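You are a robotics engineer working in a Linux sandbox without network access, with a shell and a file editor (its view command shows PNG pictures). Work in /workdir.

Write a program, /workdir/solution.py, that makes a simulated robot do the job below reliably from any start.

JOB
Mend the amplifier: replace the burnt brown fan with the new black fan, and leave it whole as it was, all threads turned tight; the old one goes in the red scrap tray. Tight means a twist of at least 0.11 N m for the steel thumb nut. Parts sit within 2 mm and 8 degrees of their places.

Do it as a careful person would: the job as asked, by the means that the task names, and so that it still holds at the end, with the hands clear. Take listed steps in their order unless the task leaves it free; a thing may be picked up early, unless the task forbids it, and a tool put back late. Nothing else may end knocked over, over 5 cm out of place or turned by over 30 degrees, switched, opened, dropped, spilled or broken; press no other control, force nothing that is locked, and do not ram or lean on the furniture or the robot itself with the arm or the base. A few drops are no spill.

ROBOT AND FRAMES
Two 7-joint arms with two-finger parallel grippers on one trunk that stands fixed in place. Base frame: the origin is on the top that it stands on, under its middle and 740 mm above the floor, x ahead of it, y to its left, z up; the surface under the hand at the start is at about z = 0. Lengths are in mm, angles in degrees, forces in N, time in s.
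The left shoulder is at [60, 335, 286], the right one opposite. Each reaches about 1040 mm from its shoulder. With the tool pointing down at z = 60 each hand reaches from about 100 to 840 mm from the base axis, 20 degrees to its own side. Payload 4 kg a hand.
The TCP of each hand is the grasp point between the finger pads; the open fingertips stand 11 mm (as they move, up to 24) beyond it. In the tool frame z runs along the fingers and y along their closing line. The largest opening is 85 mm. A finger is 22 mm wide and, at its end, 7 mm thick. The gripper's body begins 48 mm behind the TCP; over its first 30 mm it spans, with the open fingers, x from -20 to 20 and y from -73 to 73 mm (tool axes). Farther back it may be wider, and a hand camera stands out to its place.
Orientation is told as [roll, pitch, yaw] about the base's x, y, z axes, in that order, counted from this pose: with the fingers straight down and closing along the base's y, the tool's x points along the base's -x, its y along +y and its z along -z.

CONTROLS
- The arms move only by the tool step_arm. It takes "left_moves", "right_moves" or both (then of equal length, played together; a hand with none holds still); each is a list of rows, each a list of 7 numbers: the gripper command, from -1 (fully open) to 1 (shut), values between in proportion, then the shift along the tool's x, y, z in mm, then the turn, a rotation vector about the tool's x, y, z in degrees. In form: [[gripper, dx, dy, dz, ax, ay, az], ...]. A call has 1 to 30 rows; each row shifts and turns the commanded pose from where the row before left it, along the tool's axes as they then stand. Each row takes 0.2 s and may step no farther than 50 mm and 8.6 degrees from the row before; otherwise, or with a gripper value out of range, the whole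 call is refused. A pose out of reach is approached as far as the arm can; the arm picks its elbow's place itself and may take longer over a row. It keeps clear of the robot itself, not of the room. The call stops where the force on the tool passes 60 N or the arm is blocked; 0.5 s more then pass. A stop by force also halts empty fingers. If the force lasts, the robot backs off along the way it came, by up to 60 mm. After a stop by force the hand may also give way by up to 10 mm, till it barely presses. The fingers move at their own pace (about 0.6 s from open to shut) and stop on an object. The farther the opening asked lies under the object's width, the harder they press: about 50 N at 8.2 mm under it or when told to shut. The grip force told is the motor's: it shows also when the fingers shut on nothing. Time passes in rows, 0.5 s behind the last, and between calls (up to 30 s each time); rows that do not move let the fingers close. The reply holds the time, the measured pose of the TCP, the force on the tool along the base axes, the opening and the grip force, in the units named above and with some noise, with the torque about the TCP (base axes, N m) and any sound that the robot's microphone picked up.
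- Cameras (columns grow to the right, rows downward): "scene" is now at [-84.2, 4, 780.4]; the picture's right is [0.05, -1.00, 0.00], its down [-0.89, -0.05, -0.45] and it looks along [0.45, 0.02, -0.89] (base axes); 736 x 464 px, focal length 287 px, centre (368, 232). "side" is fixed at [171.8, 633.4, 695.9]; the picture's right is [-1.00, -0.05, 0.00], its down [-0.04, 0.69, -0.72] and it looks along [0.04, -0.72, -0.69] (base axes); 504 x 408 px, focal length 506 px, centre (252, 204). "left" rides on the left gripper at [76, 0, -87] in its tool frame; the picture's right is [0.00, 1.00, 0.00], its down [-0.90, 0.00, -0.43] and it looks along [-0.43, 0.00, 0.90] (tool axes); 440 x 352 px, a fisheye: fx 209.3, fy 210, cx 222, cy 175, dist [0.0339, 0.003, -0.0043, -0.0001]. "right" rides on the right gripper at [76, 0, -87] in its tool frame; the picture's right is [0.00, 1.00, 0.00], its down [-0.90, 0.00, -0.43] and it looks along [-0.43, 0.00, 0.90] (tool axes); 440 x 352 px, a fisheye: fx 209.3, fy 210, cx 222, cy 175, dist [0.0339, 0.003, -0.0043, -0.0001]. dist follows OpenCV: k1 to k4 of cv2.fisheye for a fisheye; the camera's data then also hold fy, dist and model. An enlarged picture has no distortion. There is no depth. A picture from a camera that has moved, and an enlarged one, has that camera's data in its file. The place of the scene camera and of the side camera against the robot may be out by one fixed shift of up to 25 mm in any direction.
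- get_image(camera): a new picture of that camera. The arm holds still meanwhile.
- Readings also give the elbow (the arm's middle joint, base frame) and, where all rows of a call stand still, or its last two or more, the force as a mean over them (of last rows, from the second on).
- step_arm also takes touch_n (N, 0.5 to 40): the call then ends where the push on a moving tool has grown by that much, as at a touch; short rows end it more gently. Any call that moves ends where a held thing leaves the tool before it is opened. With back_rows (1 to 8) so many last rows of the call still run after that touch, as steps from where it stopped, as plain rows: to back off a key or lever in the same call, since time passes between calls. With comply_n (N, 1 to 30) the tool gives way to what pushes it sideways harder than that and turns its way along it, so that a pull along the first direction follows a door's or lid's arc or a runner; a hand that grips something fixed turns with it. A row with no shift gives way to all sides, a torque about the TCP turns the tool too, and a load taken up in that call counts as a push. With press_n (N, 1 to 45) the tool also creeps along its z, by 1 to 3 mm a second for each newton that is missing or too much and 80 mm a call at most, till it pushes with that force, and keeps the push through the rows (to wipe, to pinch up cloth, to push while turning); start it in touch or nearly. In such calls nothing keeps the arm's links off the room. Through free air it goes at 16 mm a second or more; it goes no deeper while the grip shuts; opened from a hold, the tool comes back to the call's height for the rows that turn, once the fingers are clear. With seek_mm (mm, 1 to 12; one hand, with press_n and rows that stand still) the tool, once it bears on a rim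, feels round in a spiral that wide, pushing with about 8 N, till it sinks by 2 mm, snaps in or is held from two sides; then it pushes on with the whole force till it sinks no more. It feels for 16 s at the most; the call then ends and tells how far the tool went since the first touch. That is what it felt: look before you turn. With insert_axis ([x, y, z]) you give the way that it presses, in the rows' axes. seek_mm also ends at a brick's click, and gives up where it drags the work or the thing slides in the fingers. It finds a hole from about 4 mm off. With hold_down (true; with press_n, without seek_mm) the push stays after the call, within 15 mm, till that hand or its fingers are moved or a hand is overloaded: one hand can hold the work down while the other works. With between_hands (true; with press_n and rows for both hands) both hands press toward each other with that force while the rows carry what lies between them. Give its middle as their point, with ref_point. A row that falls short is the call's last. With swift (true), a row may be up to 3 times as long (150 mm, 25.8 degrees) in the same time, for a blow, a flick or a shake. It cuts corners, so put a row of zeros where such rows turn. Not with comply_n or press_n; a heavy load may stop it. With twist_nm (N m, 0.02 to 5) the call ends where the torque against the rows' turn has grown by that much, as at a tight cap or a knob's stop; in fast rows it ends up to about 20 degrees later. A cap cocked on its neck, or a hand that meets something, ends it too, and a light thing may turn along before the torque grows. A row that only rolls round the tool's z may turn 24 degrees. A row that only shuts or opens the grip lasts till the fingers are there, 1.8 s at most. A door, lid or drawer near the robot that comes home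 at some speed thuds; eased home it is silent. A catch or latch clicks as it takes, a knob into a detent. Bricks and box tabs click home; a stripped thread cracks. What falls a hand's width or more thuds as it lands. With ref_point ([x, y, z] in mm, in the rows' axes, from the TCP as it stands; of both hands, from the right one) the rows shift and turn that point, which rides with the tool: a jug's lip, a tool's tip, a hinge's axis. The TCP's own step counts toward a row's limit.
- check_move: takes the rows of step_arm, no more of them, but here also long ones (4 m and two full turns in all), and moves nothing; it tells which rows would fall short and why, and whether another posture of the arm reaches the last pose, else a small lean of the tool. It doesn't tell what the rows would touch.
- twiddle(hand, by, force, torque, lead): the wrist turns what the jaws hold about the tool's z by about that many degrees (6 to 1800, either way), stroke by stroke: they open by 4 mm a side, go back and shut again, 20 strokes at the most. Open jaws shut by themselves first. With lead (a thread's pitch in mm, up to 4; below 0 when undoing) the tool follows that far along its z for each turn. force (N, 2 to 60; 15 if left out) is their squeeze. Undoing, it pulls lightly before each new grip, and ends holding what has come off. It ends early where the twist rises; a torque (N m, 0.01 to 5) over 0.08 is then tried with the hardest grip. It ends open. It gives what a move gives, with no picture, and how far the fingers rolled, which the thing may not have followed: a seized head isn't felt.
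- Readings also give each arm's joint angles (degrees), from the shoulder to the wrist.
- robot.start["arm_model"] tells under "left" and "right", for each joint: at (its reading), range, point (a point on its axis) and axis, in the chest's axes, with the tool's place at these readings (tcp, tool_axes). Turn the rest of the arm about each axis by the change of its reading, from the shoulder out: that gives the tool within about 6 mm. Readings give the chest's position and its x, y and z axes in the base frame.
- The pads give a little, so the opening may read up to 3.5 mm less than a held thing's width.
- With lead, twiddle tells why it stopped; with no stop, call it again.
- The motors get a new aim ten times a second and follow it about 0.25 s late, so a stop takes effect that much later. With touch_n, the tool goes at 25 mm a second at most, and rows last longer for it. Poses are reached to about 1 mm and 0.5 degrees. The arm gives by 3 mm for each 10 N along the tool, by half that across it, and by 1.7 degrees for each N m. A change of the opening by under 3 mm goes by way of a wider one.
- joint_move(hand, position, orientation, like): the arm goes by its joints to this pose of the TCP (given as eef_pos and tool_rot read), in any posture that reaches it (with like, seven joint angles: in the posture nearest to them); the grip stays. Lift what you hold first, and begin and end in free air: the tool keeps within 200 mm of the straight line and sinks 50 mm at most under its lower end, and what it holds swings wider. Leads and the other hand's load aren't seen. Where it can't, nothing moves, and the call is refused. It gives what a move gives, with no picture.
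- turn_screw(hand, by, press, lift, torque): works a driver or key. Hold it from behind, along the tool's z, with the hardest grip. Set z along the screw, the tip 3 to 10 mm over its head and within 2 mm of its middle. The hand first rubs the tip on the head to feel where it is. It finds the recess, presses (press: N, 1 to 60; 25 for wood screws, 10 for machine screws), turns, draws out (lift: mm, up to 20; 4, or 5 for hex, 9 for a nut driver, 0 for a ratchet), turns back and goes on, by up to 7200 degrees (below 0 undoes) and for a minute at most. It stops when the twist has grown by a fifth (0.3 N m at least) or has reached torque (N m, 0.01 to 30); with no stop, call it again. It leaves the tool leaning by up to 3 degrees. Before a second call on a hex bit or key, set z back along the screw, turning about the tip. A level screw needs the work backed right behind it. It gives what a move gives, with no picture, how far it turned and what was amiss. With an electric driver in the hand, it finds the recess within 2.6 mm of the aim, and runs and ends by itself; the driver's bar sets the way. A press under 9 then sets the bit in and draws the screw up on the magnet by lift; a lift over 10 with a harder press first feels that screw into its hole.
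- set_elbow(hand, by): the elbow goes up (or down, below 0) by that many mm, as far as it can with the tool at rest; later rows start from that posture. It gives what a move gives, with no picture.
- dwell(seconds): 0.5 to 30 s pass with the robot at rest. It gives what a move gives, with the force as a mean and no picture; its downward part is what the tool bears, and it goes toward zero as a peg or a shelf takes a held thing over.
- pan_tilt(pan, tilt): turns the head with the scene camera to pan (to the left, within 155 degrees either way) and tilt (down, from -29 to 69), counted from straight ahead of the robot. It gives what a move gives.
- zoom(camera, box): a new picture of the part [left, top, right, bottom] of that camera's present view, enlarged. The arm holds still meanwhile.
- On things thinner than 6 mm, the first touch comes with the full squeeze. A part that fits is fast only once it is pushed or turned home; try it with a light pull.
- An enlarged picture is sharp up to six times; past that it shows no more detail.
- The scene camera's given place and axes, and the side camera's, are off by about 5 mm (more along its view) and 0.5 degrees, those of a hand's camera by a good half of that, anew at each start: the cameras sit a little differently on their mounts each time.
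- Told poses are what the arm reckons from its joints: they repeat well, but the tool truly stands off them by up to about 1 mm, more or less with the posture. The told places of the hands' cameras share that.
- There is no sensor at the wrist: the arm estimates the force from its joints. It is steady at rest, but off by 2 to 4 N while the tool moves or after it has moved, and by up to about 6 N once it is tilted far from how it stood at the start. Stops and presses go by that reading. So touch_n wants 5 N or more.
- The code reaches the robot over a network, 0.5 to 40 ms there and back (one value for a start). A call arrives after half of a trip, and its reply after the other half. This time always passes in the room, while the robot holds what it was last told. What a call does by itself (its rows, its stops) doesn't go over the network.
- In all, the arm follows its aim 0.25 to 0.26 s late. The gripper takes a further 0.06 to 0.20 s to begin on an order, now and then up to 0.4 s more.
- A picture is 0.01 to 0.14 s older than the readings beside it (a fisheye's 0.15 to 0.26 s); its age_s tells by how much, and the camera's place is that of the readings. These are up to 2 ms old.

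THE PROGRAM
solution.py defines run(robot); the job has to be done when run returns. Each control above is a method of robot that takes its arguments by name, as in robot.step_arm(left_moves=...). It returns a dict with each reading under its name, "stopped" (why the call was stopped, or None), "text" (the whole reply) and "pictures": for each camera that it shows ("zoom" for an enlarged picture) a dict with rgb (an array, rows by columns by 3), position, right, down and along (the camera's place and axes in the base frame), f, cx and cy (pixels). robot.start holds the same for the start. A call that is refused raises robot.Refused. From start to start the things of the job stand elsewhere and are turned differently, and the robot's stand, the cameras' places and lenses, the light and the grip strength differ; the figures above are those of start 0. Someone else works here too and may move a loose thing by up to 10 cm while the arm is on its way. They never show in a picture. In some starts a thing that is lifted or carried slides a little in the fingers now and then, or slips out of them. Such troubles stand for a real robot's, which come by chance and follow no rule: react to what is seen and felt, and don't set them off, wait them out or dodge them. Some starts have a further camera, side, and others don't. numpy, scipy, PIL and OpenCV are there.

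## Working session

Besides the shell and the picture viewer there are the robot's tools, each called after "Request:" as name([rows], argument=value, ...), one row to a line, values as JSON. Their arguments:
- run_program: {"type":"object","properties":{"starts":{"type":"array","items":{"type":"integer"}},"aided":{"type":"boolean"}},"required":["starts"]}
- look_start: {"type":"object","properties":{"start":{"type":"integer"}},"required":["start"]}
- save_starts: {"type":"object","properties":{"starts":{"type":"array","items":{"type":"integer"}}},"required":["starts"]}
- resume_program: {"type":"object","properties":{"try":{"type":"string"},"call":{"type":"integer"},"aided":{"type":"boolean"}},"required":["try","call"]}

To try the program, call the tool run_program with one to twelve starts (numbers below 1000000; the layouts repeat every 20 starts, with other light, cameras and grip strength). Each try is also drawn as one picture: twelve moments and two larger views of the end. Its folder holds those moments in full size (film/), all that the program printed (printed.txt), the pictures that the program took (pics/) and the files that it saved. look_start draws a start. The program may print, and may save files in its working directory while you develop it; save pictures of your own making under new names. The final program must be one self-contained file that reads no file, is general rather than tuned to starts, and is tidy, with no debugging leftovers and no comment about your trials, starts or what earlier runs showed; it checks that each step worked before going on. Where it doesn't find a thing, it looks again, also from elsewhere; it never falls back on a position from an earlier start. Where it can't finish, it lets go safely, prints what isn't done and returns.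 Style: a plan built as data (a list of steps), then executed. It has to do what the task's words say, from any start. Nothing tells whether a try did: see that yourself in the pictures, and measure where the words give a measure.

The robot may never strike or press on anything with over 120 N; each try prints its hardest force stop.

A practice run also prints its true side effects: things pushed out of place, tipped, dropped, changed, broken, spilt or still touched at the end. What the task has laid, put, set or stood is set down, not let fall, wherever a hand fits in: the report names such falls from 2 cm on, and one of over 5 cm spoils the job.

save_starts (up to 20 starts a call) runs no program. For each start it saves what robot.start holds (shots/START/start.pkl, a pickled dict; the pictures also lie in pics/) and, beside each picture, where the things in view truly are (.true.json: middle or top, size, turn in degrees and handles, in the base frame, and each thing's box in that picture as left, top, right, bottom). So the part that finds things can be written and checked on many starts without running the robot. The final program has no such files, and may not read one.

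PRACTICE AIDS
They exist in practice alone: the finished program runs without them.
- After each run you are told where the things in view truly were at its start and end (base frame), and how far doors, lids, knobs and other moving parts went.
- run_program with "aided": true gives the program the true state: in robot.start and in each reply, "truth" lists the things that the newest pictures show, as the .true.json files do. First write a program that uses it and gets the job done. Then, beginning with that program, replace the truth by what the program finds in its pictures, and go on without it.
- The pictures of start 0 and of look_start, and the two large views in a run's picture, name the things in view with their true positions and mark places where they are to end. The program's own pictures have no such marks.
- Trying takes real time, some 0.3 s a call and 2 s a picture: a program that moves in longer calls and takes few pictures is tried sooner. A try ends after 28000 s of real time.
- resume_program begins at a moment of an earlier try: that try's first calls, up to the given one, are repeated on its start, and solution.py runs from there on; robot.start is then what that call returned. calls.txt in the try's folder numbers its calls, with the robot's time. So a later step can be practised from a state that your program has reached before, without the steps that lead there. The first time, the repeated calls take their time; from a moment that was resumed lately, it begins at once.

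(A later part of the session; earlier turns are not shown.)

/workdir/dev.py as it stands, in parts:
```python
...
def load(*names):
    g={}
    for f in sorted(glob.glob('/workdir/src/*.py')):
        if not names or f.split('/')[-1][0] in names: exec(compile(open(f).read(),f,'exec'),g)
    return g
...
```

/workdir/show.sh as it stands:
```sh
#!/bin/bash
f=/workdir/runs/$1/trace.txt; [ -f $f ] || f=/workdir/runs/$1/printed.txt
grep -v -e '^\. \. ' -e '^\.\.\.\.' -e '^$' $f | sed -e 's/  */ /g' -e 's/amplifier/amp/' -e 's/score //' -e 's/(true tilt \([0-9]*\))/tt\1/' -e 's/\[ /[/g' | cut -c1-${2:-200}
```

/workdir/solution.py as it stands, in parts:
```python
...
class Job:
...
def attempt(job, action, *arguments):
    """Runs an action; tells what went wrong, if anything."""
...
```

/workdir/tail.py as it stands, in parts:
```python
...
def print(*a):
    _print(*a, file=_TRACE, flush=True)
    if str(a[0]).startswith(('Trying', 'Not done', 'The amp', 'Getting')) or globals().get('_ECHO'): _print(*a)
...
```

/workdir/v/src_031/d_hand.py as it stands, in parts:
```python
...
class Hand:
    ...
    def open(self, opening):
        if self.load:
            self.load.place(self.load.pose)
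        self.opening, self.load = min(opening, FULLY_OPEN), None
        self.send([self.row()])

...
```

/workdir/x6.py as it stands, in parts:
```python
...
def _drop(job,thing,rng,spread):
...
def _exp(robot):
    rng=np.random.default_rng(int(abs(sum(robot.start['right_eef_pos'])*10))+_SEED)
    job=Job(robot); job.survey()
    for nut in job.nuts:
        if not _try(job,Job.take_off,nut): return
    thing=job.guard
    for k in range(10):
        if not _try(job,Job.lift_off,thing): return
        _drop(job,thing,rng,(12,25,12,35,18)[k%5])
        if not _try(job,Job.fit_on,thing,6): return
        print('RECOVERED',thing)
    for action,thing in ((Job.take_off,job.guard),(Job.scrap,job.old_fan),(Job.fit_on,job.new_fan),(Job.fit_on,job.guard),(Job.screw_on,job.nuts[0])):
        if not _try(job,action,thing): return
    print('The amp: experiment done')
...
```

Request:
run_program(starts=[72,1,10,22,25,48], aided=false)

```text
start 72: the program ran to its end; ended at 712 s after 454 calls; force stops 0; side effects: none; picture: runs/031_start72/film.png
truly, at the start (base frame, mm): new black fan middle [401.0, 193.0, 17.0], turned 103.0 degrees; grey fan guard middle [329.0, 20.0, 69.0], turned -90.0 degrees; steel thumb nut middle [309.0, 40.0, 82.0], turned -90.0 degrees; steel thumb nut middle [349.0, 0.0, 82.0], turned -90.0 degrees; burnt brown fan middle [329.0, 20.0, 55.0], turned -90.0 degrees; red scrap tray top [319.0, -195.0, 14.0], turned -90.0 degrees; red scrap tray middle [319.0, -194.0, 21.0], turned -90.0 degrees; amplifier heat sink middle [329.0, 20.0, 43.0], turned -90.0 degrees; beige work board middle [351.0, 72.0, 6.0], turned -87.0 degrees; red trackball ball middle [541.0, 349.0, 24.0], turned 24.0 degrees; small white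 dish middle [541.0, 349.0, 10.0], turned 24.0 degrees; folded teal t-shirt middle [330.0, -453.0, 29.0], turned -179.0 degrees; grey t-shirt middle [614.0, -449.0, 54.0], its own corners (two of the hem, then the upper outer ends) [[697.0, -487.0, 2.0], [672.0, -470.0, 2.0], [703.0, -400.0, 26.0], [692.0, -407.0, 1.0]], the middle of its top edge [584.0, -439.0, 88.0], 10% lying open; folded teal t-shirt middle [334.0, -459.0, 9.0], turned 179.0 degrees
truly, at the end (base frame, mm): new black fan middle [326.0, 21.0, 55.0], turned 87.0 degrees; grey fan guard middle [327.0, 21.0, 69.0], turned -93.0 degrees; steel thumb nut middle [307.0, 42.0, 82.0], turned 117.0 degrees; steel thumb nut middle [346.0, 1.0, 82.0], turned 161.0 degrees; burnt brown fan middle [320.0, -192.0, 24.0], turned -179.0 degrees; red scrap tray top [320.0, -193.0, 14.0], turned -90.0 degrees; red scrap tray middle [320.0, -192.0, 21.0], turned -90.0 degrees; amplifier heat sink middle [326.0, 21.0, 43.0], turned -93.0 degrees; teal t-shirt middle [329.0, 518.0, 44.0], its own corners (two of the hem, then the upper outer ends) [[235.0, 510.0, 3.0], [339.0, 536.0, 2.0], [248.0, 392.0, 12.0], [260.0, 577.0, 1.0]], the middle of its top edge [438.0, 486.0, 4.0], 12% lying open; beige work board middle [352.0, 73.0, 6.0], turned -87.0 degrees; folded teal t-shirt middle [330.0, -453.0, 29.0], turned -179.0 degrees; red trackball ball middle [541.0, 349.0, 24.0], turned 24.0 degrees; folded teal t-shirt middle [334.0, -459.0, 9.0], turned 179.0 degrees; small white dish middle [541.0, 349.0, 10.0], turned 24.0 degrees
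Trying to put the guard back: the guard slipped out of the fingers.
The amplifier is mended.

start 1: the program ran to its end; ended at 703 s after 439 calls; force stops 0; side effects: none; picture: runs/031_start1/film.png
truly, at the start (base frame, mm): new black fan middle [191.0, 212.0, 15.0], turned -36.0 degrees; grey fan guard middle [329.0, 20.0, 69.0], turned -90.0 degrees; steel thumb nut middle [309.0, 40.0, 82.0], turned -90.0 degrees; steel thumb nut middle [349.0, 0.0, 82.0], turned -90.0 degrees; burnt brown fan middle [329.0, 20.0, 55.0], turned -90.0 degrees; red scrap tray top [319.0, -195.0, 13.0], turned -90.0 degrees; red scrap tray middle [319.0, -194.0, 20.0], turned -90.0 degrees; amplifier heat sink middle [329.0, 20.0, 43.0], turned -90.0 degrees; beige work board middle [311.0, 40.0, 6.0], turned -92.0 degrees; folded teal t-shirt middle [330.0, -453.0, 29.0], turned -179.0 degrees; grey t-shirt middle [614.0, -449.0, 54.0], its own corners (two of the hem, then the upper outer ends) [[697.0, -487.0, 2.0], [672.0, -470.0, 2.0], [703.0, -400.0, 26.0], [692.0, -407.0, 1.0]], the middle of its top edge [584.0, -439.0, 88.0], 10% lying open; folded teal t-shirt middle [334.0, -459.0, 9.0], turned 179.0 degrees
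truly, at the end (base frame, mm): new black fan middle [328.0, 20.0, 55.0], turned -91.0 degrees; grey fan guard middle [327.0, 20.0, 69.0], turned -91.0 degrees; steel thumb nut middle [308.0, 41.0, 82.0], turned 118.0 degrees; steel thumb nut middle [347.0, 0.0, 82.0], turned 119.0 degrees; burnt brown fan middle [320.0, -192.0, 23.0], turned 180.0 degrees; red scrap tray top [320.0, -193.0, 13.0], turned -90.0 degrees; red scrap tray middle [320.0, -193.0, 20.0], turned -90.0 degrees; amplifier heat sink middle [328.0, 20.0, 43.0], turned -91.0 degrees; teal t-shirt middle [329.0, 518.0, 44.0], its own corners (two of the hem, then the upper outer ends) [[235.0, 510.0, 3.0], [339.0, 536.0, 2.0], [248.0, 392.0, 12.0], [260.0, 577.0, 1.0]], the middle of its top edge [438.0, 486.0, 4.0], 12% lying open; beige work board middle [312.0, 42.0, 6.0], turned -92.0 degrees; folded teal t-shirt middle [330.0, -453.0, 29.0], turned -179.0 degrees; red trackball ball middle [555.0, 384.0, 24.0], turned -29.0 degrees; folded teal t-shirt middle [334.0, -459.0, 9.0], turned 179.0 degrees; small white dish middle [555.0, 384.0, 10.0], turned -29.0 degrees
The amplifier is mended.

start 10: the program ran to its end; ended at 683 s after 435 calls; force stops 0; side effects: none; picture: runs/031_start10/film.png
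truly, at the start (base frame, mm): new black fan middle [390.0, 209.0, 20.0], turned 136.0 degrees; grey fan guard middle [329.0, -80.0, 69.0], turned -90.0 degrees; steel thumb nut middle [309.0, -60.0, 82.0], turned -90.0 degrees; steel thumb nut middle [349.0, -100.0, 82.0], turned -90.0 degrees; burnt brown fan middle [329.0, -80.0, 55.0], turned -90.0 degrees; red scrap tray top [319.0, -294.0, 14.0], turned -90.0 degrees; red scrap tray middle [319.0, -294.0, 21.0], turned -90.0 degrees; amplifier heat sink middle [329.0, -80.0, 43.0], turned -90.0 degrees; beige work board middle [374.0, -48.0, 6.0], turned -93.0 degrees; grey t-shirt middle [614.0, -548.0, 54.0], its own corners (two of the hem, then the upper outer ends) [[697.0, -587.0, 2.0], [673.0, -569.0, 2.0], [703.0, -500.0, 26.0], [692.0, -507.0, 1.0]], the middle of its top edge [584.0, -538.0, 88.0], 10% lying open; folded teal t-shirt middle [330.0, -553.0, 29.0], turned -179.0 degrees; folded teal t-shirt middle [334.0, -559.0, 9.0], turned 179.0 degrees; red trackball ball middle [566.0, 279.0, 24.0], turned -16.0 degrees
truly, at the end (base frame, mm): new black fan middle [324.0, -80.0, 55.0], turned 87.0 degrees; grey fan guard middle [324.0, -80.0, 69.0], turned -93.0 degrees; steel thumb nut middle [305.0, -59.0, 82.0], turned 111.0 degrees; steel thumb nut middle [343.0, -101.0, 82.0], turned 18.0 degrees; burnt brown fan middle [320.0, -292.0, 24.0], turned 180.0 degrees; red scrap tray top [320.0, -293.0, 14.0], turned -90.0 degrees; red scrap tray middle [320.0, -292.0, 21.0], turned -90.0 degrees; amplifier heat sink middle [324.0, -80.0, 43.0], turned -93.0 degrees; teal t-shirt middle [329.0, 418.0, 44.0], its own corners (two of the hem, then the upper outer ends) [[235.0, 410.0,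 3.0], [339.0, 436.0, 2.0], [248.0, 292.0, 12.0], [260.0, 477.0, 1.0]], the middle of its top edge [438.0, 386.0, 4.0], 12% lying open; beige work board middle [375.0, -47.0, 6.0], turned -93.0 degrees; folded teal t-shirt middle [330.0, -553.0, 29.0], turned -179.0 degrees; folded teal t-shirt middle [334.0, -559.0, 9.0], turned 179.0 degrees; red trackball ball middle [566.0, 279.0, 24.0], turned -16.0 degrees; small white dish middle [566.0, 279.0, 10.0], turned -16.0 degrees
The amplifier is mended.

start 22: the program ran to its end; ended at 695 s after 450 calls; force stops 0; side effects: none; picture: runs/031_start22/film.png
truly, at the start (base frame, mm): new black fan middle [426.0, 116.0, 17.0], turned -167.0 degrees; grey fan guard middle [329.0, -80.0, 69.0], turned -90.0 degrees; steel thumb nut middle [309.0, -60.0, 82.0], turned -90.0 degrees; steel thumb nut middle [349.0, -100.0, 82.0], turned -90.0 degrees; burnt brown fan middle [329.0, -80.0, 55.0], turned -90.0 degrees; red scrap tray top [319.0, -295.0, 14.0], turned -90.0 degrees; beige work board middle [355.0, -39.0, 6.0], turned -94.0 degrees; red trackball ball middle [612.0, 272.0, 24.0], turned 14.0 degrees; amplifier heat sink middle [329.0, -80.0, 43.0], turned -90.0 degrees; red scrap tray middle [319.0, -294.0, 21.0], turned -90.0 degrees; small white dish middle [612.0, 272.0, 10.0], turned 14.0 degrees
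truly, at the end (base frame, mm): new black fan middle [324.0, -78.0, 55.0], turned 173.0 degrees; grey fan guard middle [324.0, -78.0, 69.0], turned -97.0 degrees; steel thumb nut middle [307.0, -56.0, 82.0], turned 149.0 degrees; steel thumb nut middle [342.0, -100.0, 82.0], turned 56.0 degrees; burnt brown fan middle [320.0, -293.0, 24.0], turned 180.0 degrees; red scrap tray top [320.0, -293.0, 14.0], turned -90.0 degrees; red scrap tray middle [320.0, -293.0, 21.0], turned -90.0 degrees; amplifier heat sink middle [324.0, -78.0, 43.0], turned -97.0 degrees; teal t-shirt middle [329.0, 418.0, 44.0], its own corners (two of the hem, then the upper outer ends) [[235.0, 410.0, 3.0], [339.0, 436.0, 2.0], [248.0, 292.0, 12.0], [260.0, 477.0, 1.0]], the middle of its top edge [438.0, 386.0, 4.0], 12% lying open; beige work board middle [355.0, -38.0, 6.0], turned -94.0 degrees; folded teal t-shirt middle [330.0, -553.0, 29.0], turned -179.0 degrees; folded teal t-shirt middle [334.0, -559.0, 9.0], turned 179.0 degrees; red trackball ball middle [612.0, 272.0, 24.0], turned 14.0 degrees; small white dish middle [612.0, 272.0, 10.0], turned 14.0 degrees
Trying to fit the new fan: the new fan is no longer where it was.
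The amplifier is mended.

start 25: the program ran to its end; ended at 760 s after 488 calls; force stops 0; side effects: none; picture: runs/031_start25/film.png
truly, at the start (base frame, mm): new black fan middle [345.0, 211.0, 17.0], turned -134.0 degrees; grey fan guard middle [329.0, 70.0, 69.0], turned -90.0 degrees; steel thumb nut middle [309.0, 90.0, 82.0], turned -90.0 degrees; steel thumb nut middle [349.0, 50.0, 82.0], turned -90.0 degrees; burnt brown fan middle [329.0, 70.0, 55.0], turned -90.0 degrees; red scrap tray top [319.0, -145.0, 14.0], turned -90.0 degrees; red scrap tray middle [319.0, -144.0, 21.0], turned -90.0 degrees; amplifier heat sink middle [329.0, 70.0, 43.0], turned -90.0 degrees; beige work board middle [343.0, 98.0, 6.0], turned -88.0 degrees; folded teal t-shirt middle [330.0, -403.0, 29.0], turned -179.0 degrees; grey t-shirt middle [614.0, -398.0, 54.0], its own corners (two of the hem, then the upper outer ends) [[697.0, -437.0, 2.0], [673.0, -419.0, 2.0], [703.0, -350.0, 26.0], [692.0, -357.0, 1.0]], the middle of its top edge [584.0, -388.0, 88.0], 10% lying open; folded teal t-shirt middle [334.0, -409.0, 9.0], turned 179.0 degrees; red trackball ball middle [546.0, 428.0, 24.0], turned -30.0 degrees; small white dish middle [546.0, 428.0, 10.0], turned -30.0 degrees
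truly, at the end (base frame, mm): new black fan middle [328.0, 70.0, 55.0], turned 177.0 degrees; grey fan guard middle [327.0, 70.0, 69.0], turned -93.0 degrees; steel thumb nut middle [309.0, 92.0, 82.0], turned 128.0 degrees; steel thumb nut middle [346.0, 49.0, 82.0], turned 69.0 degrees; burnt brown fan middle [320.0, -142.0, 23.0], turned -90.0 degrees; red scrap tray top [320.0, -143.0, 13.0], turned -90.0 degrees; red scrap tray middle [320.0, -143.0, 20.0], turned -90.0 degrees; amplifier heat sink middle [327.0, 71.0, 43.0], turned -93.0 degrees; teal t-shirt middle [328.0, 568.0, 44.0], its own corners (two of the hem, then the upper outer ends) [[235.0, 560.0, 3.0], [339.0, 586.0, 2.0], [248.0, 442.0, 12.0], [260.0, 627.0, 1.0]], the middle of its top edge [438.0, 536.0, 4.0], 12% lying open; beige work board middle [343.0, 99.0, 6.0], turned -88.0 degrees; red trackball ball middle [546.0, 428.0, 24.0], turned -30.0 degrees; folded teal t-shirt middle [330.0, -403.0, 29.0], turned -179.0 degrees; folded teal t-shirt middle [334.0, -409.0, 9.0], turned 179.0 degrees; small white dish middle [546.0, 428.0, 10.0], turned -30.0 degrees
Trying to screw the first nut tight: the fingers closed to 0 mm on what should be the first nut.
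Trying to screw the first nut tight: the first nut had to be moved into the open first.
The amplifier is mended.

start 48: the program ran to its end; ended at 739 s after 459 calls; force stops 0; side effects: none; picture: runs/031_start48/film.png
truly, at the start (base frame, mm): new black fan middle [234.0, 147.0, 17.0], turned -69.0 degrees; grey fan guard middle [329.0, 70.0, 69.0], turned -90.0 degrees; steel thumb nut middle [309.0, 90.0, 82.0], turned -90.0 degrees; steel thumb nut middle [349.0, 50.0, 82.0], turned -90.0 degrees; burnt brown fan middle [329.0, 70.0, 55.0], turned -90.0 degrees; red scrap tray top [319.0, -145.0, 14.0], turned -90.0 degrees; red scrap tray middle [319.0, -144.0, 21.0], turned -90.0 degrees; amplifier heat sink middle [329.0, 70.0, 43.0], turned -90.0 degrees; folded teal t-shirt middle [330.0, -403.0, 29.0], turned -179.0 degrees; folded teal t-shirt middle [334.0, -409.0, 9.0], turned 179.0 degrees; grey t-shirt middle [614.0, -398.0, 54.0], its own corners (two of the hem, then the upper outer ends) [[697.0, -437.0, 2.0], [673.0, -419.0, 2.0], [703.0, -350.0, 26.0], [692.0, -357.0, 1.0]], the middle of its top edge [584.0, -388.0, 88.0], 10% lying open; beige work board middle [323.0, 98.0, 6.0], turned -101.0 degrees; red trackball ball middle [612.0, 415.0, 24.0], turned -15.0 degrees
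truly, at the end (base frame, mm): new black fan middle [327.0, 72.0, 55.0], turned -92.0 degrees; grey fan guard middle [326.0, 72.0, 69.0], turned 88.0 degrees; steel thumb nut middle [307.0, 92.0, 82.0], turned 91.0 degrees; steel thumb nut middle [346.0, 51.0, 82.0], turned 113.0 degrees; burnt brown fan middle [320.0, -142.0, 24.0], turned 180.0 degrees; red scrap tray top [320.0, -143.0, 14.0], turned -90.0 degrees; red scrap tray middle [320.0, -142.0, 21.0], turned -90.0 degrees; amplifier heat sink middle [326.0, 72.0, 43.0], turned -92.0 degrees; teal t-shirt middle [328.0, 568.0, 44.0], its own corners (two of the hem, then the upper outer ends) [[235.0, 560.0, 3.0], [339.0, 586.0, 2.0], [248.0, 442.0, 12.0], [260.0, 627.0, 1.0]], the middle of its top edge [438.0, 536.0, 4.0], 12% lying open; beige work board middle [324.0, 99.0, 6.0], turned -101.0 degrees; folded teal t-shirt middle [330.0, -403.0, 29.0], turned -179.0 degrees; folded teal t-shirt middle [334.0, -409.0, 9.0], turned 179.0 degrees; red trackball ball middle [612.0, 415.0, 24.0], turned -15.0 degrees; small white dish middle [612.0, 415.0, 10.0], turned -15.0 degrees
Trying to put the guard back: the guard slipped out of the fingers.
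The amplifier is mended.
```

```bash
cd /workdir; ./show.sh 031_start72 170 | sed -n '/put the guard back/,/screw the second/p'; echo ------; ./show.sh 031_start25 170 | sed -n '/screw the first/,/screw the second/p'; echo -----; ./show.sh 031_start48 170 | sed -n '/put the guard back/,/screw the first/p'
```

```text
== put the guard back #234 361s
 #237 364s guard 1.00 at [291.36 206.95 15.16] yaw -0.6 tilt 0.3
 #242 369s guard 0.97 at [291.41 206.48 14.92] yaw -0.5 tilt 0.2
 #247 376s step_arm: heard: thud
 #249 377s step_arm: stopped in row 4 (right hand): the held thing left the tool; the commanded pose is now the measured one
Trying to put the guard back: the guard slipped out of the fingers.
 #251 380s set_elbow: right hand out of reach, approached as far as the arm can: row 1
== put the guard back #252 381s
 #258 388s guard 1.00 at [290.61 204.59 15.47] yaw -0.8 tilt 0.3
 #263 393s guard 0.95 at [290.59 204.3 14.74] yaw -0.7 tilt 0.3
 #272 403s amp 1.00 at [327.48 19.41 45.21] yaw -0.2 tilt 0.1
 #273 403s guard HELD 0.92 at [328.31 -31.83 116.69] yaw -4.8 tilt 0.4 inhand [0.57 0.21 -13.31] [-0.23 -0.15]
 #277 410s guard over 0.09
 #277 410s guard short [0.32 -0.45 0.09]
 #282 414s amp 0.82 at [328.68 19.38 45.89] yaw -0.2 tilt 0.5
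 #283 414s guard 0.97 at [328.14 18.87 73.42] yaw 0.0 tilt 0.2
== screw the first nut tight #283 414s
 #286 416s first nut 1.00 at [328.09 139.33 24.05] yaw -0.8 tilt 0.1
 #303 440s amp 1.00 at [328.5 20.19 45.18] yaw -0.3 tilt 0.3
 #304 440s first nut HELD 0.98 at [358.83 21.14 121.94] yaw 90.5 tilt 0.9 inhand [-0.04 0.01 -7.46] [0.39 0.54]
 #314 453s first nut sunk [2.1 2.72 0.28 -0.26]
 #347 540s first nut firm [2.25 -0.05 1.4 ]
 #351 547s first nut firm [3.35 0.15 2.1 ]
 #356 550s amp 1.00 at [329.24 19.5 45.4 ] yaw -1.2 tilt 0.0
 #363 559s first nut proud -0.3
== screw the second nut tight #363 559s
------
== screw the first nut tight #265 394s
 #268 396s first nut 0.93 at [293.34 -43.55 25.98] yaw 3.1 tilt 0.2
Trying to screw the first nut tight: the fingers closed to 0 mm on what should be the first nut.
 #279 411s set_elbow: right hand out of reach, approached as far as the arm can: row 1
== screw the first nut tight #280 414s
 #286 417s first nut 1.00 at [265.14 9.62 24.98] yaw -56.9 tilt 0.0
 #298 431s first nut HELD 0.83 at [264.99 9.02 122.84] yaw 3.0 tilt 0.1 inhand [-0.01 -0.16 -7.66] [0.21 -0.07]
Trying to screw the first nut tight: the first nut had to be moved into the open first.
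 #310 447s set_elbow: right hand out of reach, approached as far as the arm can: row 1
== screw the first nut tight #310 447s
 #313 448s first nut 1.00 at [275. 178.25 25.34] yaw 3.0 tilt 0.1
 #330 470s amp 1.00 at [330.86 70.59 44.51] yaw 1.1 tilt 0.3
 #331 470s first nut HELD 0.93 at [360.02 74.36 120.5 ] yaw 94.1 tilt 0.2 inhand [-0.07 -0. -8.9 ] [0.17 0.06]
 #340 483s first nut sunk [2.2 2.78 -0.45 -0.13]
 #373 573s first nut firm [1.15 -0.06 0.4 ]
 #377 579s first nut firm [3.75 0.11 1.1 ]
 #381 587s first nut firm [1.95 0.11 0.6 ]
 #386 591s amp 1.00 at [331.36 71.6 45.44] yaw -2.1 tilt 0.2
 #393 600s first nut proud -0.2
== screw the second nut tight #393 600s
-----
== put the guard back #234 371s
 #237 373s guard 1.00 at [355.9 246.06 15.69] yaw 1.9 tilt 0.5
 #242 379s guard 0.98 at [355.72 245.55 14.56] yaw 1.8 tilt 0.1
 #248 387s step_arm: stopped in row 7 (right hand): the held thing left the tool; the commanded pose is now the measured one
Trying to put the guard back: the guard slipped out of the fingers.
 #250 389s set_elbow: right hand out of reach, approached as far as the arm can: row 1
== put the guard back #251 390s
 #257 398s guard 1.00 at [376.22 181.19 15.92] yaw -34.8 tilt 0.5
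 #262 403s guard 0.98 at [375.94 180.56 14.67] yaw -34.8 tilt 0.0
 #271 414s amp 1.00 at [330.69 71.18 44.88] yaw 1.5 tilt 0.2
 #272 414s guard HELD 0.92 at [331.82 20.47 112.09] yaw -2.1 tilt 0.3 inhand [-0.38 0.33 -17.41] [0.07 -0.3 ]
 #276 421s guard over 0.49
 #276 421s guard short [0.43 0.23 0.49]
 #281 424s amp 1.00 at [330.98 70.96 45.96] yaw 1.5 tilt 0.7
 #282 424s guard 0.98 at [330.8 71.14 73.16] yaw 1.4 tilt 0.3
== screw the first nut tight #282 424s
```

View /workdir/runs/031_start72/film.png

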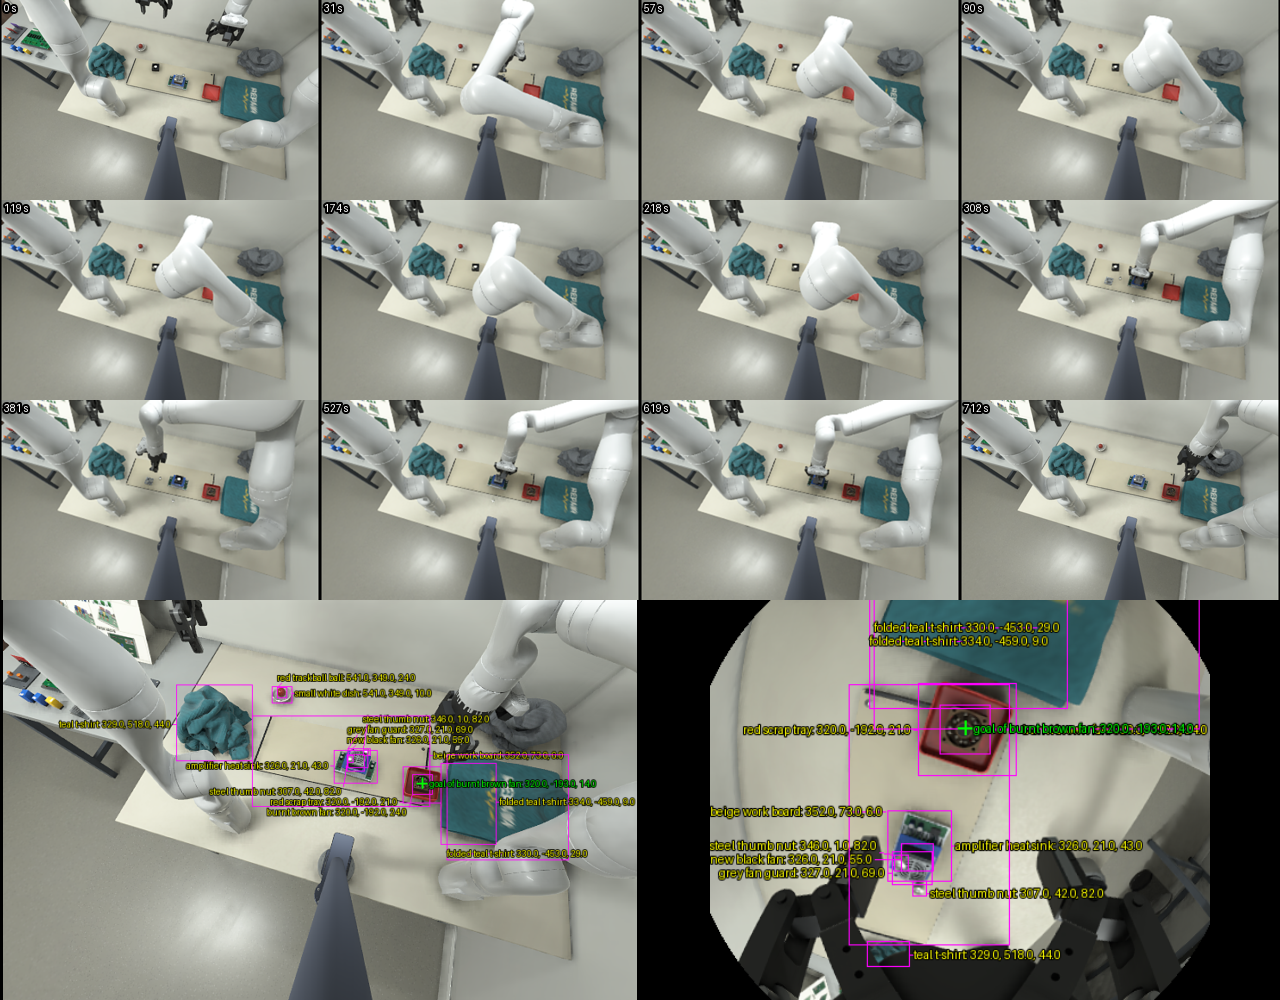

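```bash
cd /workdir; ls runs/031_start72/pics | tr '\n' ' ' | cut -c1-1500; python3 - <<'E'
import pickle, numpy as np, cv2
L=pickle.load(open('runs/031_start72/log.pkl','rb'))
ims=[]
for n in ('new fan','old fan','guard'):
    c=[e for e in L if e['name']==n and e['T'] is not None]
    for e in (c[0],c[-1]):
        ims.append(cv2.resize(np.asarray(e['pic']['rgb'],np.uint8),(420,420)))
im=np.vstack([np.hstack(ims[0::2]),np.hstack(ims[1::2])])
im=(255*(im/255.)**0.7).astype(np.uint8)
cv2.imwrite('/tmp/parts.png',im[...,::-1])
E
```

```text
000_left.json 000_left.png 000_right.json 000_right.png 000_scene.json 000_scene.png 000_side.json 000_side.png 001_scene.json 001_scene.png 005_right.json 005_right.png 009_zoom.json 009_zoom.png 011_zoom.json 011_zoom.png 015_zoom.json 015_zoom.png 019_zoom.json 019_zoom.png 022_zoom.json 022_zoom.png 034_zoom.json 034_zoom.png 038_zoom.json 038_zoom.png 090_zoom.json 090_zoom.png 092_zoom.json 092_zoom.png 093_right.json 093_right.png 106_zoom.json 106_zoom.png 111_zoom.json 111_zoom.png 114_zoom.json 114_zoom.png 162_zoom.json 162_zoom.png 164_zoom.json 164_zoom.png 165_right.json 165_right.png 178_zoom.json 178_zoom.png 181_zoom.json 181_zoom.png 186_zoom.json 186_zoom.png 191_zoom.json 191_zoom.png 193_zoom.json 193_zoom.png 194_right.json 194_right.png 207_zoom.json 207_zoom.png 210_zoom.json 210_zoom.png 213_zoom.json 213_zoom.png 217_zoom.json 217_zoom.png 222_zoom.json 222_zoom.png 226_zoom.json 226_zoom.png 227_zoom.json 227_zoom.png 241_zoom.json 241_zoom.png 244_zoom.json 244_zoom.png 249_zoom.json 249_zoom.png 260_zoom.json 260_zoom.png 261_zoom.json 261_zoom.png 271_zoom.json 271_zoom.png 272_zoom.json 272_zoom.png 275_zoom.json 275_zoom.png 280_zoom.json 280_zoom.png 294_right.json 294_right.png 297_zoom.json 297_zoom.png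 302_zoom.json 302_zoom.png 312_zoom.json 312_zoom.png 313_zoom.json 313_zoom.png 322_zoom.json 322_zoom.png 323_zoom.json 323_zoom.png 326_zoom.json 326_zoom.png 344_zoom.json 344_zoom.png 345_zoom.json 345_zoom.png 401_zoom.json 401_zoom.png
```

View /tmp/parts.png

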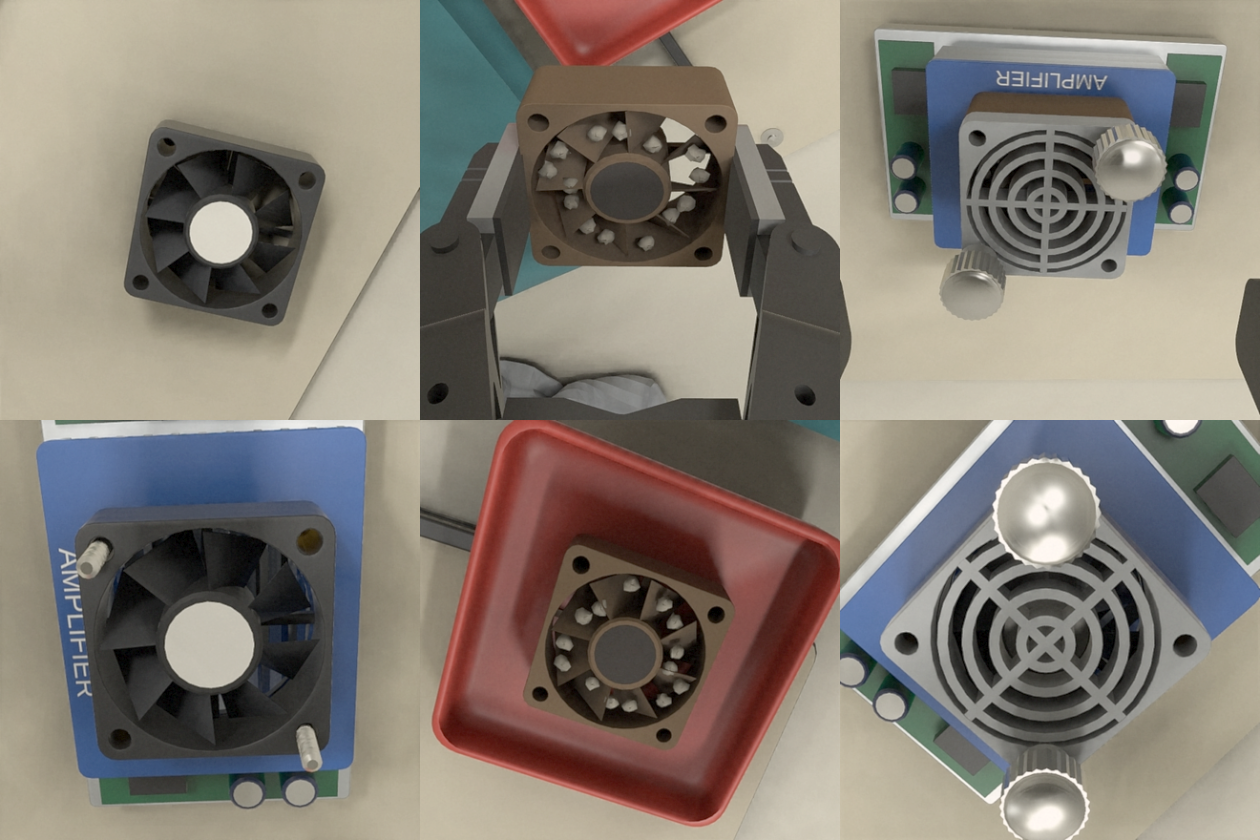

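```bash
cd /workdir; python3 - <<'E'
s=open('x6.py').read()
s=s.replace("        _drop(job,thing,rng,(12,25,12,35,18)[k%5])\n","        t=attempt(job,_drop,thing,rng,(12,25,12,35,18)[k%5])\n        if t: print('Trying drop:',t); attempt(job,Job.back_off)\n")
open('x6.py','w').write(s)
E
cat src/*.py tail.py x6.py > solution.py; python3 -m py_compile solution.py
```

```text
(no output)
```

Request:
run_program(starts=[72,69,66], aided=true)

```text
start 72: the program crashed; ended at 905 s after 713 calls; force stops 0; side effects: none; picture: runs/032_start72/film.png
truly, at the start (base frame, mm): new black fan middle [401.0, 193.0, 17.0], turned 103.0 degrees; grey fan guard middle [329.0, 20.0, 69.0], turned -90.0 degrees; steel thumb nut middle [309.0, 40.0, 82.0], turned -90.0 degrees; steel thumb nut middle [349.0, 0.0, 82.0], turned -90.0 degrees; burnt brown fan middle [329.0, 20.0, 55.0], turned -90.0 degrees; red scrap tray top [319.0, -195.0, 14.0], turned -90.0 degrees; red scrap tray middle [319.0, -194.0, 21.0], turned -90.0 degrees; amplifier heat sink middle [329.0, 20.0, 43.0], turned -90.0 degrees; beige work board middle [351.0, 72.0, 6.0], turned -87.0 degrees; red trackball ball middle [541.0, 349.0, 24.0], turned 24.0 degrees; small white dish middle [541.0, 349.0, 10.0], turned 24.0 degrees; folded teal t-shirt middle [330.0, -453.0, 29.0], turned -179.0 degrees; grey t-shirt middle [614.0, -449.0, 54.0], its own corners (two of the hem, then the upper outer ends) [[697.0, -487.0, 2.0], [672.0, -470.0, 2.0], [703.0, -400.0, 26.0], [692.0, -407.0, 1.0]], the middle of its top edge [584.0, -439.0, 88.0], 10% lying open; folded teal t-shirt middle [334.0, -459.0, 9.0], turned 179.0 degrees
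truly, at the end (base frame, mm): new black fan middle [402.0, 194.0, 17.0], turned 103.0 degrees; grey fan guard middle [369.0, 60.0, 39.0], turned 94.0 degrees; steel thumb nut middle [198.0, 37.0, 9.0], turned 73.0 degrees; steel thumb nut middle [329.0, 141.0, 16.0], turned 84.0 degrees; burnt brown fan middle [328.0, 19.0, 55.0], turned -89.0 degrees; red scrap tray top [320.0, -194.0, 14.0], turned -90.0 degrees; beige work board middle [352.0, 72.0, 6.0], turned -87.0 degrees; amplifier heat sink middle [328.0, 19.0, 43.0], turned -89.0 degrees; red scrap tray middle [320.0, -193.0, 21.0], turned -90.0 degrees; teal t-shirt middle [329.0, 518.0, 44.0], its own corners (two of the hem, then the upper outer ends) [[235.0, 510.0, 3.0], [339.0, 536.0, 2.0], [248.0, 392.0, 12.0], [260.0, 577.0, 1.0]], the middle of its top edge [438.0, 486.0, 4.0], 12% lying open; red trackball ball middle [541.0, 349.0, 24.0], turned 24.0 degrees; small white dish middle [541.0, 349.0, 10.0], turned 24.0 degrees
Trying fit_on guard : the guard had shifted in the fingers
Trying fit_on guard : the guard had shifted in the fingers
Trying fit_on guard : the guard slipped out of the fingers
Traceback (most recent call last):
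  File "solution.py", line 1533, in run
    try: _run(P)
         ~~~~^^^
  File "solution.py", line 1568, in _exp
    if not _try(job,Job.fit_on,thing,6): return
           ~~~~^^^^^^^^^^^^^^^^^^^^^^^^
  File "solution.py", line 1554, in _try
    t=attempt(job,action,thing)
  File "solution.py", line 1444, in attempt
    action(job, *arguments)
    ~~~~~~^^^^^^^^^^^^^^^^^
  File "solution.py", line 1261, in fit_on
    self.pick_up(thing, self.amplifier.position)
    ~~~~~~~~~~~~^^^^^^^^^^^^^^^^^^^^^^^^^^^^^^^^
  File "solution.py", line 1086, in pick_up
    self.straddle(hand, thing, *grasp)
    ~~~~~~~~~~~~~^^^^^^^^^^^^^^^^^^^^^
  File "solution.py", line 1008, in straddle
    T, _ = self.sight(hand, mark, 8)
           ~~~~~~~~~~^^^^^^^^^^^^^^^
  File "solution.py", line 868, in sight
    guesses = [T for _, T in self.candidates(view, thing, guess, radius, 3)]
                             ~~~~~~~~~~~~~~~^^^^^^^^^^^^^^^^^^^^^^^^^^^^^^^
  File "solution.py", line 756, in candidates
    for pair in search(view, model, turns, middle + lift * UP, radius, count, self.cover(thing))]
                ~~~~~~^^^^^^^^^^^^^^^^^^^^^^^^^^^^^^^^^^^^^^^^^^^^^^^^^^^^^^^^^^^^^^^^^^^^^^^^^^
  File "solution.py", line 262, in search
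    np.add.at(stencils[edges.channel, edges.sign != 0], (row, column),
    ~~~~~~~~~^^^^^^^^^^^^^^^^^^^^^^^^^^^^^^^^^^^^^^^^^^^^^^^^^^^^^^^^^
IndexError: index -126 is out of bounds for axis 0 with size 123

start 69: the program crashed; ended at 590 s after 424 calls; force stops 0; side effects: none; picture: runs/032_start69/film.png
truly, at the start (base frame, mm): new black fan middle [222.0, 6.0, 16.0], turned -169.0 degrees; grey fan guard middle [329.0, -80.0, 69.0], turned -90.0 degrees; steel thumb nut middle [309.0, -60.0, 82.0], turned -90.0 degrees; steel thumb nut middle [349.0, -100.0, 82.0], turned -90.0 degrees; burnt brown fan middle [329.0, -80.0, 55.0], turned -90.0 degrees; red scrap tray top [319.0, -295.0, 15.0], turned -90.0 degrees; red trackball ball middle [532.0, 277.0, 24.0], turned -14.0 degrees; small white dish middle [532.0, 277.0, 10.0], turned -14.0 degrees; beige work board middle [336.0, -18.0, 6.0], turned -90.0 degrees; amplifier heat sink middle [329.0, -80.0, 43.0], turned -90.0 degrees; grey t-shirt middle [614.0, -549.0, 54.0], its own corners (two of the hem, then the upper outer ends) [[697.0, -587.0, 2.0], [672.0, -570.0, 2.0], [703.0, -500.0, 26.0], [692.0, -507.0, 1.0]], the middle of its top edge [584.0, -539.0, 88.0], 10% lying open; folded teal t-shirt middle [330.0, -553.0, 29.0], turned -179.0 degrees; red scrap tray middle [319.0, -295.0, 22.0], turned -90.0 degrees; folded teal t-shirt middle [334.0, -559.0, 9.0], turned 179.0 degrees
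truly, at the end (base frame, mm): new black fan middle [222.0, 6.0, 16.0], turned -170.0 degrees; grey fan guard middle [373.0, -32.0, 32.0], turned 102.0 degrees; steel thumb nut middle [292.0, -197.0, 16.0], turned 81.0 degrees; steel thumb nut middle [329.0, 41.0, 16.0], turned 83.0 degrees; burnt brown fan middle [328.0, -81.0, 55.0], turned -89.0 degrees; red scrap tray top [320.0, -295.0, 15.0], turned -90.0 degrees; beige work board middle [337.0, -17.0, 6.0], turned -90.0 degrees; amplifier heat sink middle [328.0, -81.0, 43.0], turned -89.0 degrees; red scrap tray middle [320.0, -295.0, 22.0], turned -90.0 degrees; teal t-shirt middle [329.0, 418.0, 44.0], its own corners (two of the hem, then the upper outer ends) [[235.0, 410.0, 3.0], [339.0, 436.0, 2.0], [248.0, 292.0, 12.0], [260.0, 477.0, 1.0]], the middle of its top edge [438.0, 386.0, 4.0], 12% lying open; red trackball ball middle [532.0, 277.0, 24.0], turned -14.0 degrees; small white dish middle [532.0, 277.0, 10.0], turned -14.0 degrees
Traceback (most recent call last):
  File "solution.py", line 1533, in run
    try: _run(P)
         ~~~~^^^
  File "solution.py", line 1568, in _exp
    if not _try(job,Job.fit_on,thing,6): return
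           ~~~~^^^^^^^^^^^^^^^^^^^^^^^^
  File "solution.py", line 1554, in _try
    t=attempt(job,action,thing)
  File "solution.py", line 1444, in attempt
    action(job, *arguments)
    ~~~~~~^^^^^^^^^^^^^^^^^
  File "solution.py", line 1261, in fit_on
    self.pick_up(thing, self.amplifier.position)
    ~~~~~~~~~~~~^^^^^^^^^^^^^^^^^^^^^^^^^^^^^^^^
  File "solution.py", line 1086, in pick_up
    self.straddle(hand, thing, *grasp)
    ~~~~~~~~~~~~~^^^^^^^^^^^^^^^^^^^^^
  File "solution.py", line 1008, in straddle
    T, _ = self.sight(hand, mark, 8)
           ~~~~~~~~~~^^^^^^^^^^^^^^^
  File "solution.py", line 868, in sight
    guesses = [T for _, T in self.candidates(view, thing, guess, radius, 3)]
                             ~~~~~~~~~~~~~~~^^^^^^^^^^^^^^^^^^^^^^^^^^^^^^^
  File "solution.py", line 756, in candidates
    for pair in search(view, model, turns, middle + lift * UP, radius, count, self.cover(thing))]
                ~~~~~~^^^^^^^^^^^^^^^^^^^^^^^^^^^^^^^^^^^^^^^^^^^^^^^^^^^^^^^^^^^^^^^^^^^^^^^^^^
  File "solution.py", line 262, in search
    np.add.at(stencils[edges.channel, edges.sign != 0], (row, column),
    ~~~~~~~~~^^^^^^^^^^^^^^^^^^^^^^^^^^^^^^^^^^^^^^^^^^^^^^^^^^^^^^^^^
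IndexError: index -127 is out of bounds for axis 1 with size 123

start 66: the program crashed; ended at 777 s after 630 calls; force stops 0; side effects: none; picture: runs/032_start66/film.png
truly, at the start (base frame, mm): new black fan middle [446.0, 98.0, 16.0], turned 41.0 degrees; grey fan guard middle [329.0, 120.0, 69.0], turned -90.0 degrees; steel thumb nut middle [309.0, 140.0, 82.0], turned -90.0 degrees; steel thumb nut middle [349.0, 100.0, 82.0], turned -90.0 degrees; burnt brown fan middle [329.0, 120.0, 55.0], turned -90.0 degrees; red scrap tray top [319.0, -94.0, 14.0], turned -90.0 degrees; red scrap tray middle [319.0, -94.0, 21.0], turned -90.0 degrees; amplifier heat sink middle [329.0, 120.0, 43.0], turned -90.0 degrees; red trackball ball middle [599.0, 478.0, 24.0], turned 8.0 degrees; folded teal t-shirt middle [330.0, -353.0, 29.0], turned -179.0 degrees; teal t-shirt middle [329.0, 618.0, 44.0], its own corners (two of the hem, then the upper outer ends) [[235.0, 610.0, 3.0], [339.0, 636.0, 2.0], [248.0, 492.0, 12.0], [260.0, 677.0, 1.0]], the middle of its top edge [438.0, 586.0, 4.0], 12% lying open; beige work board middle [332.0, 161.0, 6.0], turned -93.0 degrees; folded teal t-shirt middle [334.0, -359.0, 9.0], turned 179.0 degrees; small white dish middle [599.0, 478.0, 10.0], turned 8.0 degrees
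truly, at the end (base frame, mm): new black fan middle [447.0, 99.0, 16.0], turned 41.0 degrees; grey fan guard middle [276.0, 161.0, 29.0], turned -94.0 degrees; steel thumb nut middle [268.0, 226.0, 16.0], turned 86.0 degrees; steel thumb nut middle [259.0, 24.0, 16.0], turned 87.0 degrees; burnt brown fan middle [329.0, 121.0, 55.0], turned -89.0 degrees; red scrap tray top [319.0, -94.0, 14.0], turned -90.0 degrees; amplifier heat sink middle [329.0, 121.0, 43.0], turned -89.0 degrees; beige work board middle [332.0, 162.0, 6.0], turned -93.0 degrees; red scrap tray middle [319.0, -93.0, 21.0], turned -90.0 degrees; teal t-shirt middle [329.0, 618.0, 44.0], its own corners (two of the hem, then the upper outer ends) [[235.0, 610.0, 3.0], [339.0, 636.0, 2.0], [248.0, 492.0, 12.0], [260.0, 677.0, 1.0]], the middle of its top edge [438.0, 586.0, 4.0], 12% lying open; red trackball ball middle [599.0, 478.0, 24.0], turned 8.0 degrees; small white dish middle [599.0, 478.0, 10.0], turned 8.0 degrees
Trying fit_on guard : the fingers can't get at the guard
Trying fit_on guard : the fingers can't get at the guard
Trying fit_on guard : the fingers can't get at the guard
Trying fit_on guard : the guard had shifted in the fingers
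Traceback (most recent call last):
  File "solution.py", line 1533, in run
    try: _run(P)
         ~~~~^^^
  File "solution.py", line 1568, in _exp
    if not _try(job,Job.fit_on,thing,6): return
           ~~~~^^^^^^^^^^^^^^^^^^^^^^^^
  File "solution.py", line 1554, in _try
    t=attempt(job,action,thing)
  File "solution.py", line 1444, in attempt
    action(job, *arguments)
    ~~~~~~^^^^^^^^^^^^^^^^^
  File "solution.py", line 1261, in fit_on
    self.pick_up(thing, self.amplifier.position)
    ~~~~~~~~~~~~^^^^^^^^^^^^^^^^^^^^^^^^^^^^^^^^
  File "solution.py", line 1086, in pick_up
    self.straddle(hand, thing, *grasp)
    ~~~~~~~~~~~~~^^^^^^^^^^^^^^^^^^^^^
  File "solution.py", line 1008, in straddle
    T, _ = self.sight(hand, mark, 8)
           ~~~~~~~~~~^^^^^^^^^^^^^^^
  File "solution.py", line 868, in sight
    guesses = [T for _, T in self.candidates(view, thing, guess, radius, 3)]
                             ~~~~~~~~~~~~~~~^^^^^^^^^^^^^^^^^^^^^^^^^^^^^^^
  File "solution.py", line 756, in candidates
    for pair in search(view, model, turns, middle + lift * UP, radius, count, self.cover(thing))]
                ~~~~~~^^^^^^^^^^^^^^^^^^^^^^^^^^^^^^^^^^^^^^^^^^^^^^^^^^^^^^^^^^^^^^^^^^^^^^^^^^
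  File "solution.py", line 262, in search
    np.add.at(stencils[edges.channel, edges.sign != 0], (row, column),
    ~~~~~~~~~^^^^^^^^^^^^^^^^^^^^^^^^^^^^^^^^^^^^^^^^^^^^^^^^^^^^^^^^^
IndexError: index 124 is out of bounds for axis 1 with size 123
```

```bash
cd /workdir; ls runs | tail -5; for s in 72 69 66; do echo "=== $s"; ./show.sh 032_start$s 150 | grep -n -e DROP -e RECOV -e Trying -e FAILED; ./show.sh 032_start$s 150 | tail -6; done
```

```text
031_start48
031_start72
032_start66
032_start69
032_start72
=== 72
20:DROP guard pace 1 at [-4. -7.] -> [-10. -15. 69.] yaw 162.0 tilt 0;
29:RECOVERED guard
34:DROP guard pace 12 at [-24. -12.] -> [-99. -16. 8.] yaw -91.0 tilt 171;
43:RECOVERED guard
48:DROP guard pace 1 at [-10. -9.] -> [-6. -8. 69.] yaw -134.0 tilt 180;
57:RECOVERED guard
62:DROP guard pace 1 at [-26. -0.] -> [-95. 20. 9.] yaw 93.0 tilt 11;
71:RECOVERED guard
76:DROP guard pace 1 at [-16. 7.] -> [-12. -7. 69.] yaw 152.0 tilt 0;
82:Trying fit_on guard : the guard had shifted in the fingers
92:RECOVERED guard
97:DROP guard pace 1 at [9. 3.] -> [18. 13. 69.] yaw -76.0 tilt 0;
106:RECOVERED guard
111:DROP guard pace 1 at [16. 5.] -> [105. 46. 11.] yaw 30.0 tilt 180;
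117:Trying fit_on guard : the guard had shifted in the fingers
122:Trying fit_on guard : the guard slipped out of the fingers
133:RECOVERED guard
138:DROP guard pace 1 at [1. -3.] -> [-0. -2. 76.] yaw -25.0 tilt 163;
147:RECOVERED guard
152:DROP guard pace 12 at [13. 9.] -> [42. 41. 39.] yaw 94.0 tilt 123;
DROP guard pace 12 at [13. 9.] -> [42. 41. 39.] yaw 94.0 tilt 123;
 #684 857s guard 0.64 at [371.85 60.85 40.14] yaw 77.4 tilt 57.3 ERR [-0.05 -0.87 -1.02] yaw -16.6 tt123
 #690 870s guard 0.26 at [324.27 57.71 42.42] yaw 2.0 tilt 14.9 ERR [-44.57 -1.27 -0.45] yaw -2.0 tt123
 #705 897s guard 0.98 at [371.8 61.42 41.07] yaw -12.7 tilt 57.2 ERR [-0.1 -0.28 -0.1 ] yaw -16.7 tt123
 #708 898s guard 0.98 at [372.25 61.1 41.19] yaw 77.1 tilt 57.4 ERR [0.34 -0.6 0.04] yaw -16.9 tt123
cpu 143
=== 69
20:DROP guard pace 30 at [9. 1.] -> [-11. -11. 69.] yaw -105.0 tilt 0;
29:RECOVERED guard
34:DROP guard pace 1 at [4. 19.] -> [16. 18. 69.] yaw 34.0 tilt 0;
43:RECOVERED guard
48:DROP guard pace 1 at [-4. -5.] -> [-2. -4. 69.] yaw 53.0 tilt 0;
57:RECOVERED guard
62:DROP guard pace 1 at [8. -13.] -> [2. -17. 77.] yaw 173.0 tilt 20;
71:RECOVERED guard
76:DROP guard pace 30 at [10. 8.] -> [46. 48. 32.] yaw 102.0 tilt 90;
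 #398 552s check_move: right hand would fall short: row 5, 6 (row 5: joint 4 at its end (1 is at the shoulder); short by 17.0 mm and 2.0 degrees; no c
 #399 552s check_move: right hand would fall short: row 5, 6 (row 5: joint 4 at its end (1 is at the shoulder); short by 17.0 mm and 2.0 degrees; no c
 #413 571s guard 0.22 at [373.47 -31.62 29.58] yaw -38.9 tilt 12.3 ERR [-0.31 0.05 -6.32] yaw 39.1 tt90
 #416 579s guard 0.95 at [376.79 -31.12 32.32] yaw 12.1 tilt 90.0 ERR [-0.12 0.04 0.32] yaw 0.1 tt90
 #419 585s guard 0.95 at [376.29 -30.34 33.38] yaw -167.8 tilt 90.0 ERR [-0.62 0.82 1.38] yaw 0.2 tt90
cpu 86
=== 66
20:DROP guard pace 12 at [8. -9.] -> [10. -7. 78.] yaw 56.0 tilt 23;
29:RECOVERED guard
34:DROP guard pace 30 at [13. -9.] -> [-17. -66. 25.] yaw 74.0 tilt 36;
56:RECOVERED guard
61:DROP guard pace 30 at [-11. 9.] -> [5. 70. 29.] yaw -16.0 tilt 35;
95:Trying fit_on guard : the fingers can't get at the guard
130:Trying fit_on guard : the fingers can't get at the guard
163:Trying fit_on guard : the fingers can't get at the guard
206:Trying fit_on guard : the guard had shifted in the fingers
216:RECOVERED guard
221:DROP guard pace 30 at [-10. -13.] -> [-53. 41. 29.] yaw -94.0 tilt 50;
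 #613 746s guard 0.23 at [323.77 169.93 36.18] yaw -0.8 tilt 44.0 ERR [47.23 6.2 4.31] yaw 3.2 tt50
 #616 754s guard 0.23 at [332.9 172.49 44.81] yaw -1.1 tilt 53.8 ERR [57.57 8.33 13.45] yaw 2.9 tt50
 #619 761s guard 0.22 at [283.17 167.22 28.49] yaw -5.0 tilt 50.0 ERR [6.7 3.19 -3.08] yaw -1.0 tt50
 #622 769s guard 0.97 at [273.83 160.73 31.55] yaw -4.0 tilt 50.2 ERR [0.9 -0.49 -0.01] yaw 0.0 tt50
 #625 771s guard 0.96 at [273.82 160.97 31.54] yaw -4.0 tilt 50.4 ERR [0.89 -0.24 -0.01] yaw 0.0 tt50
cpu 228
```

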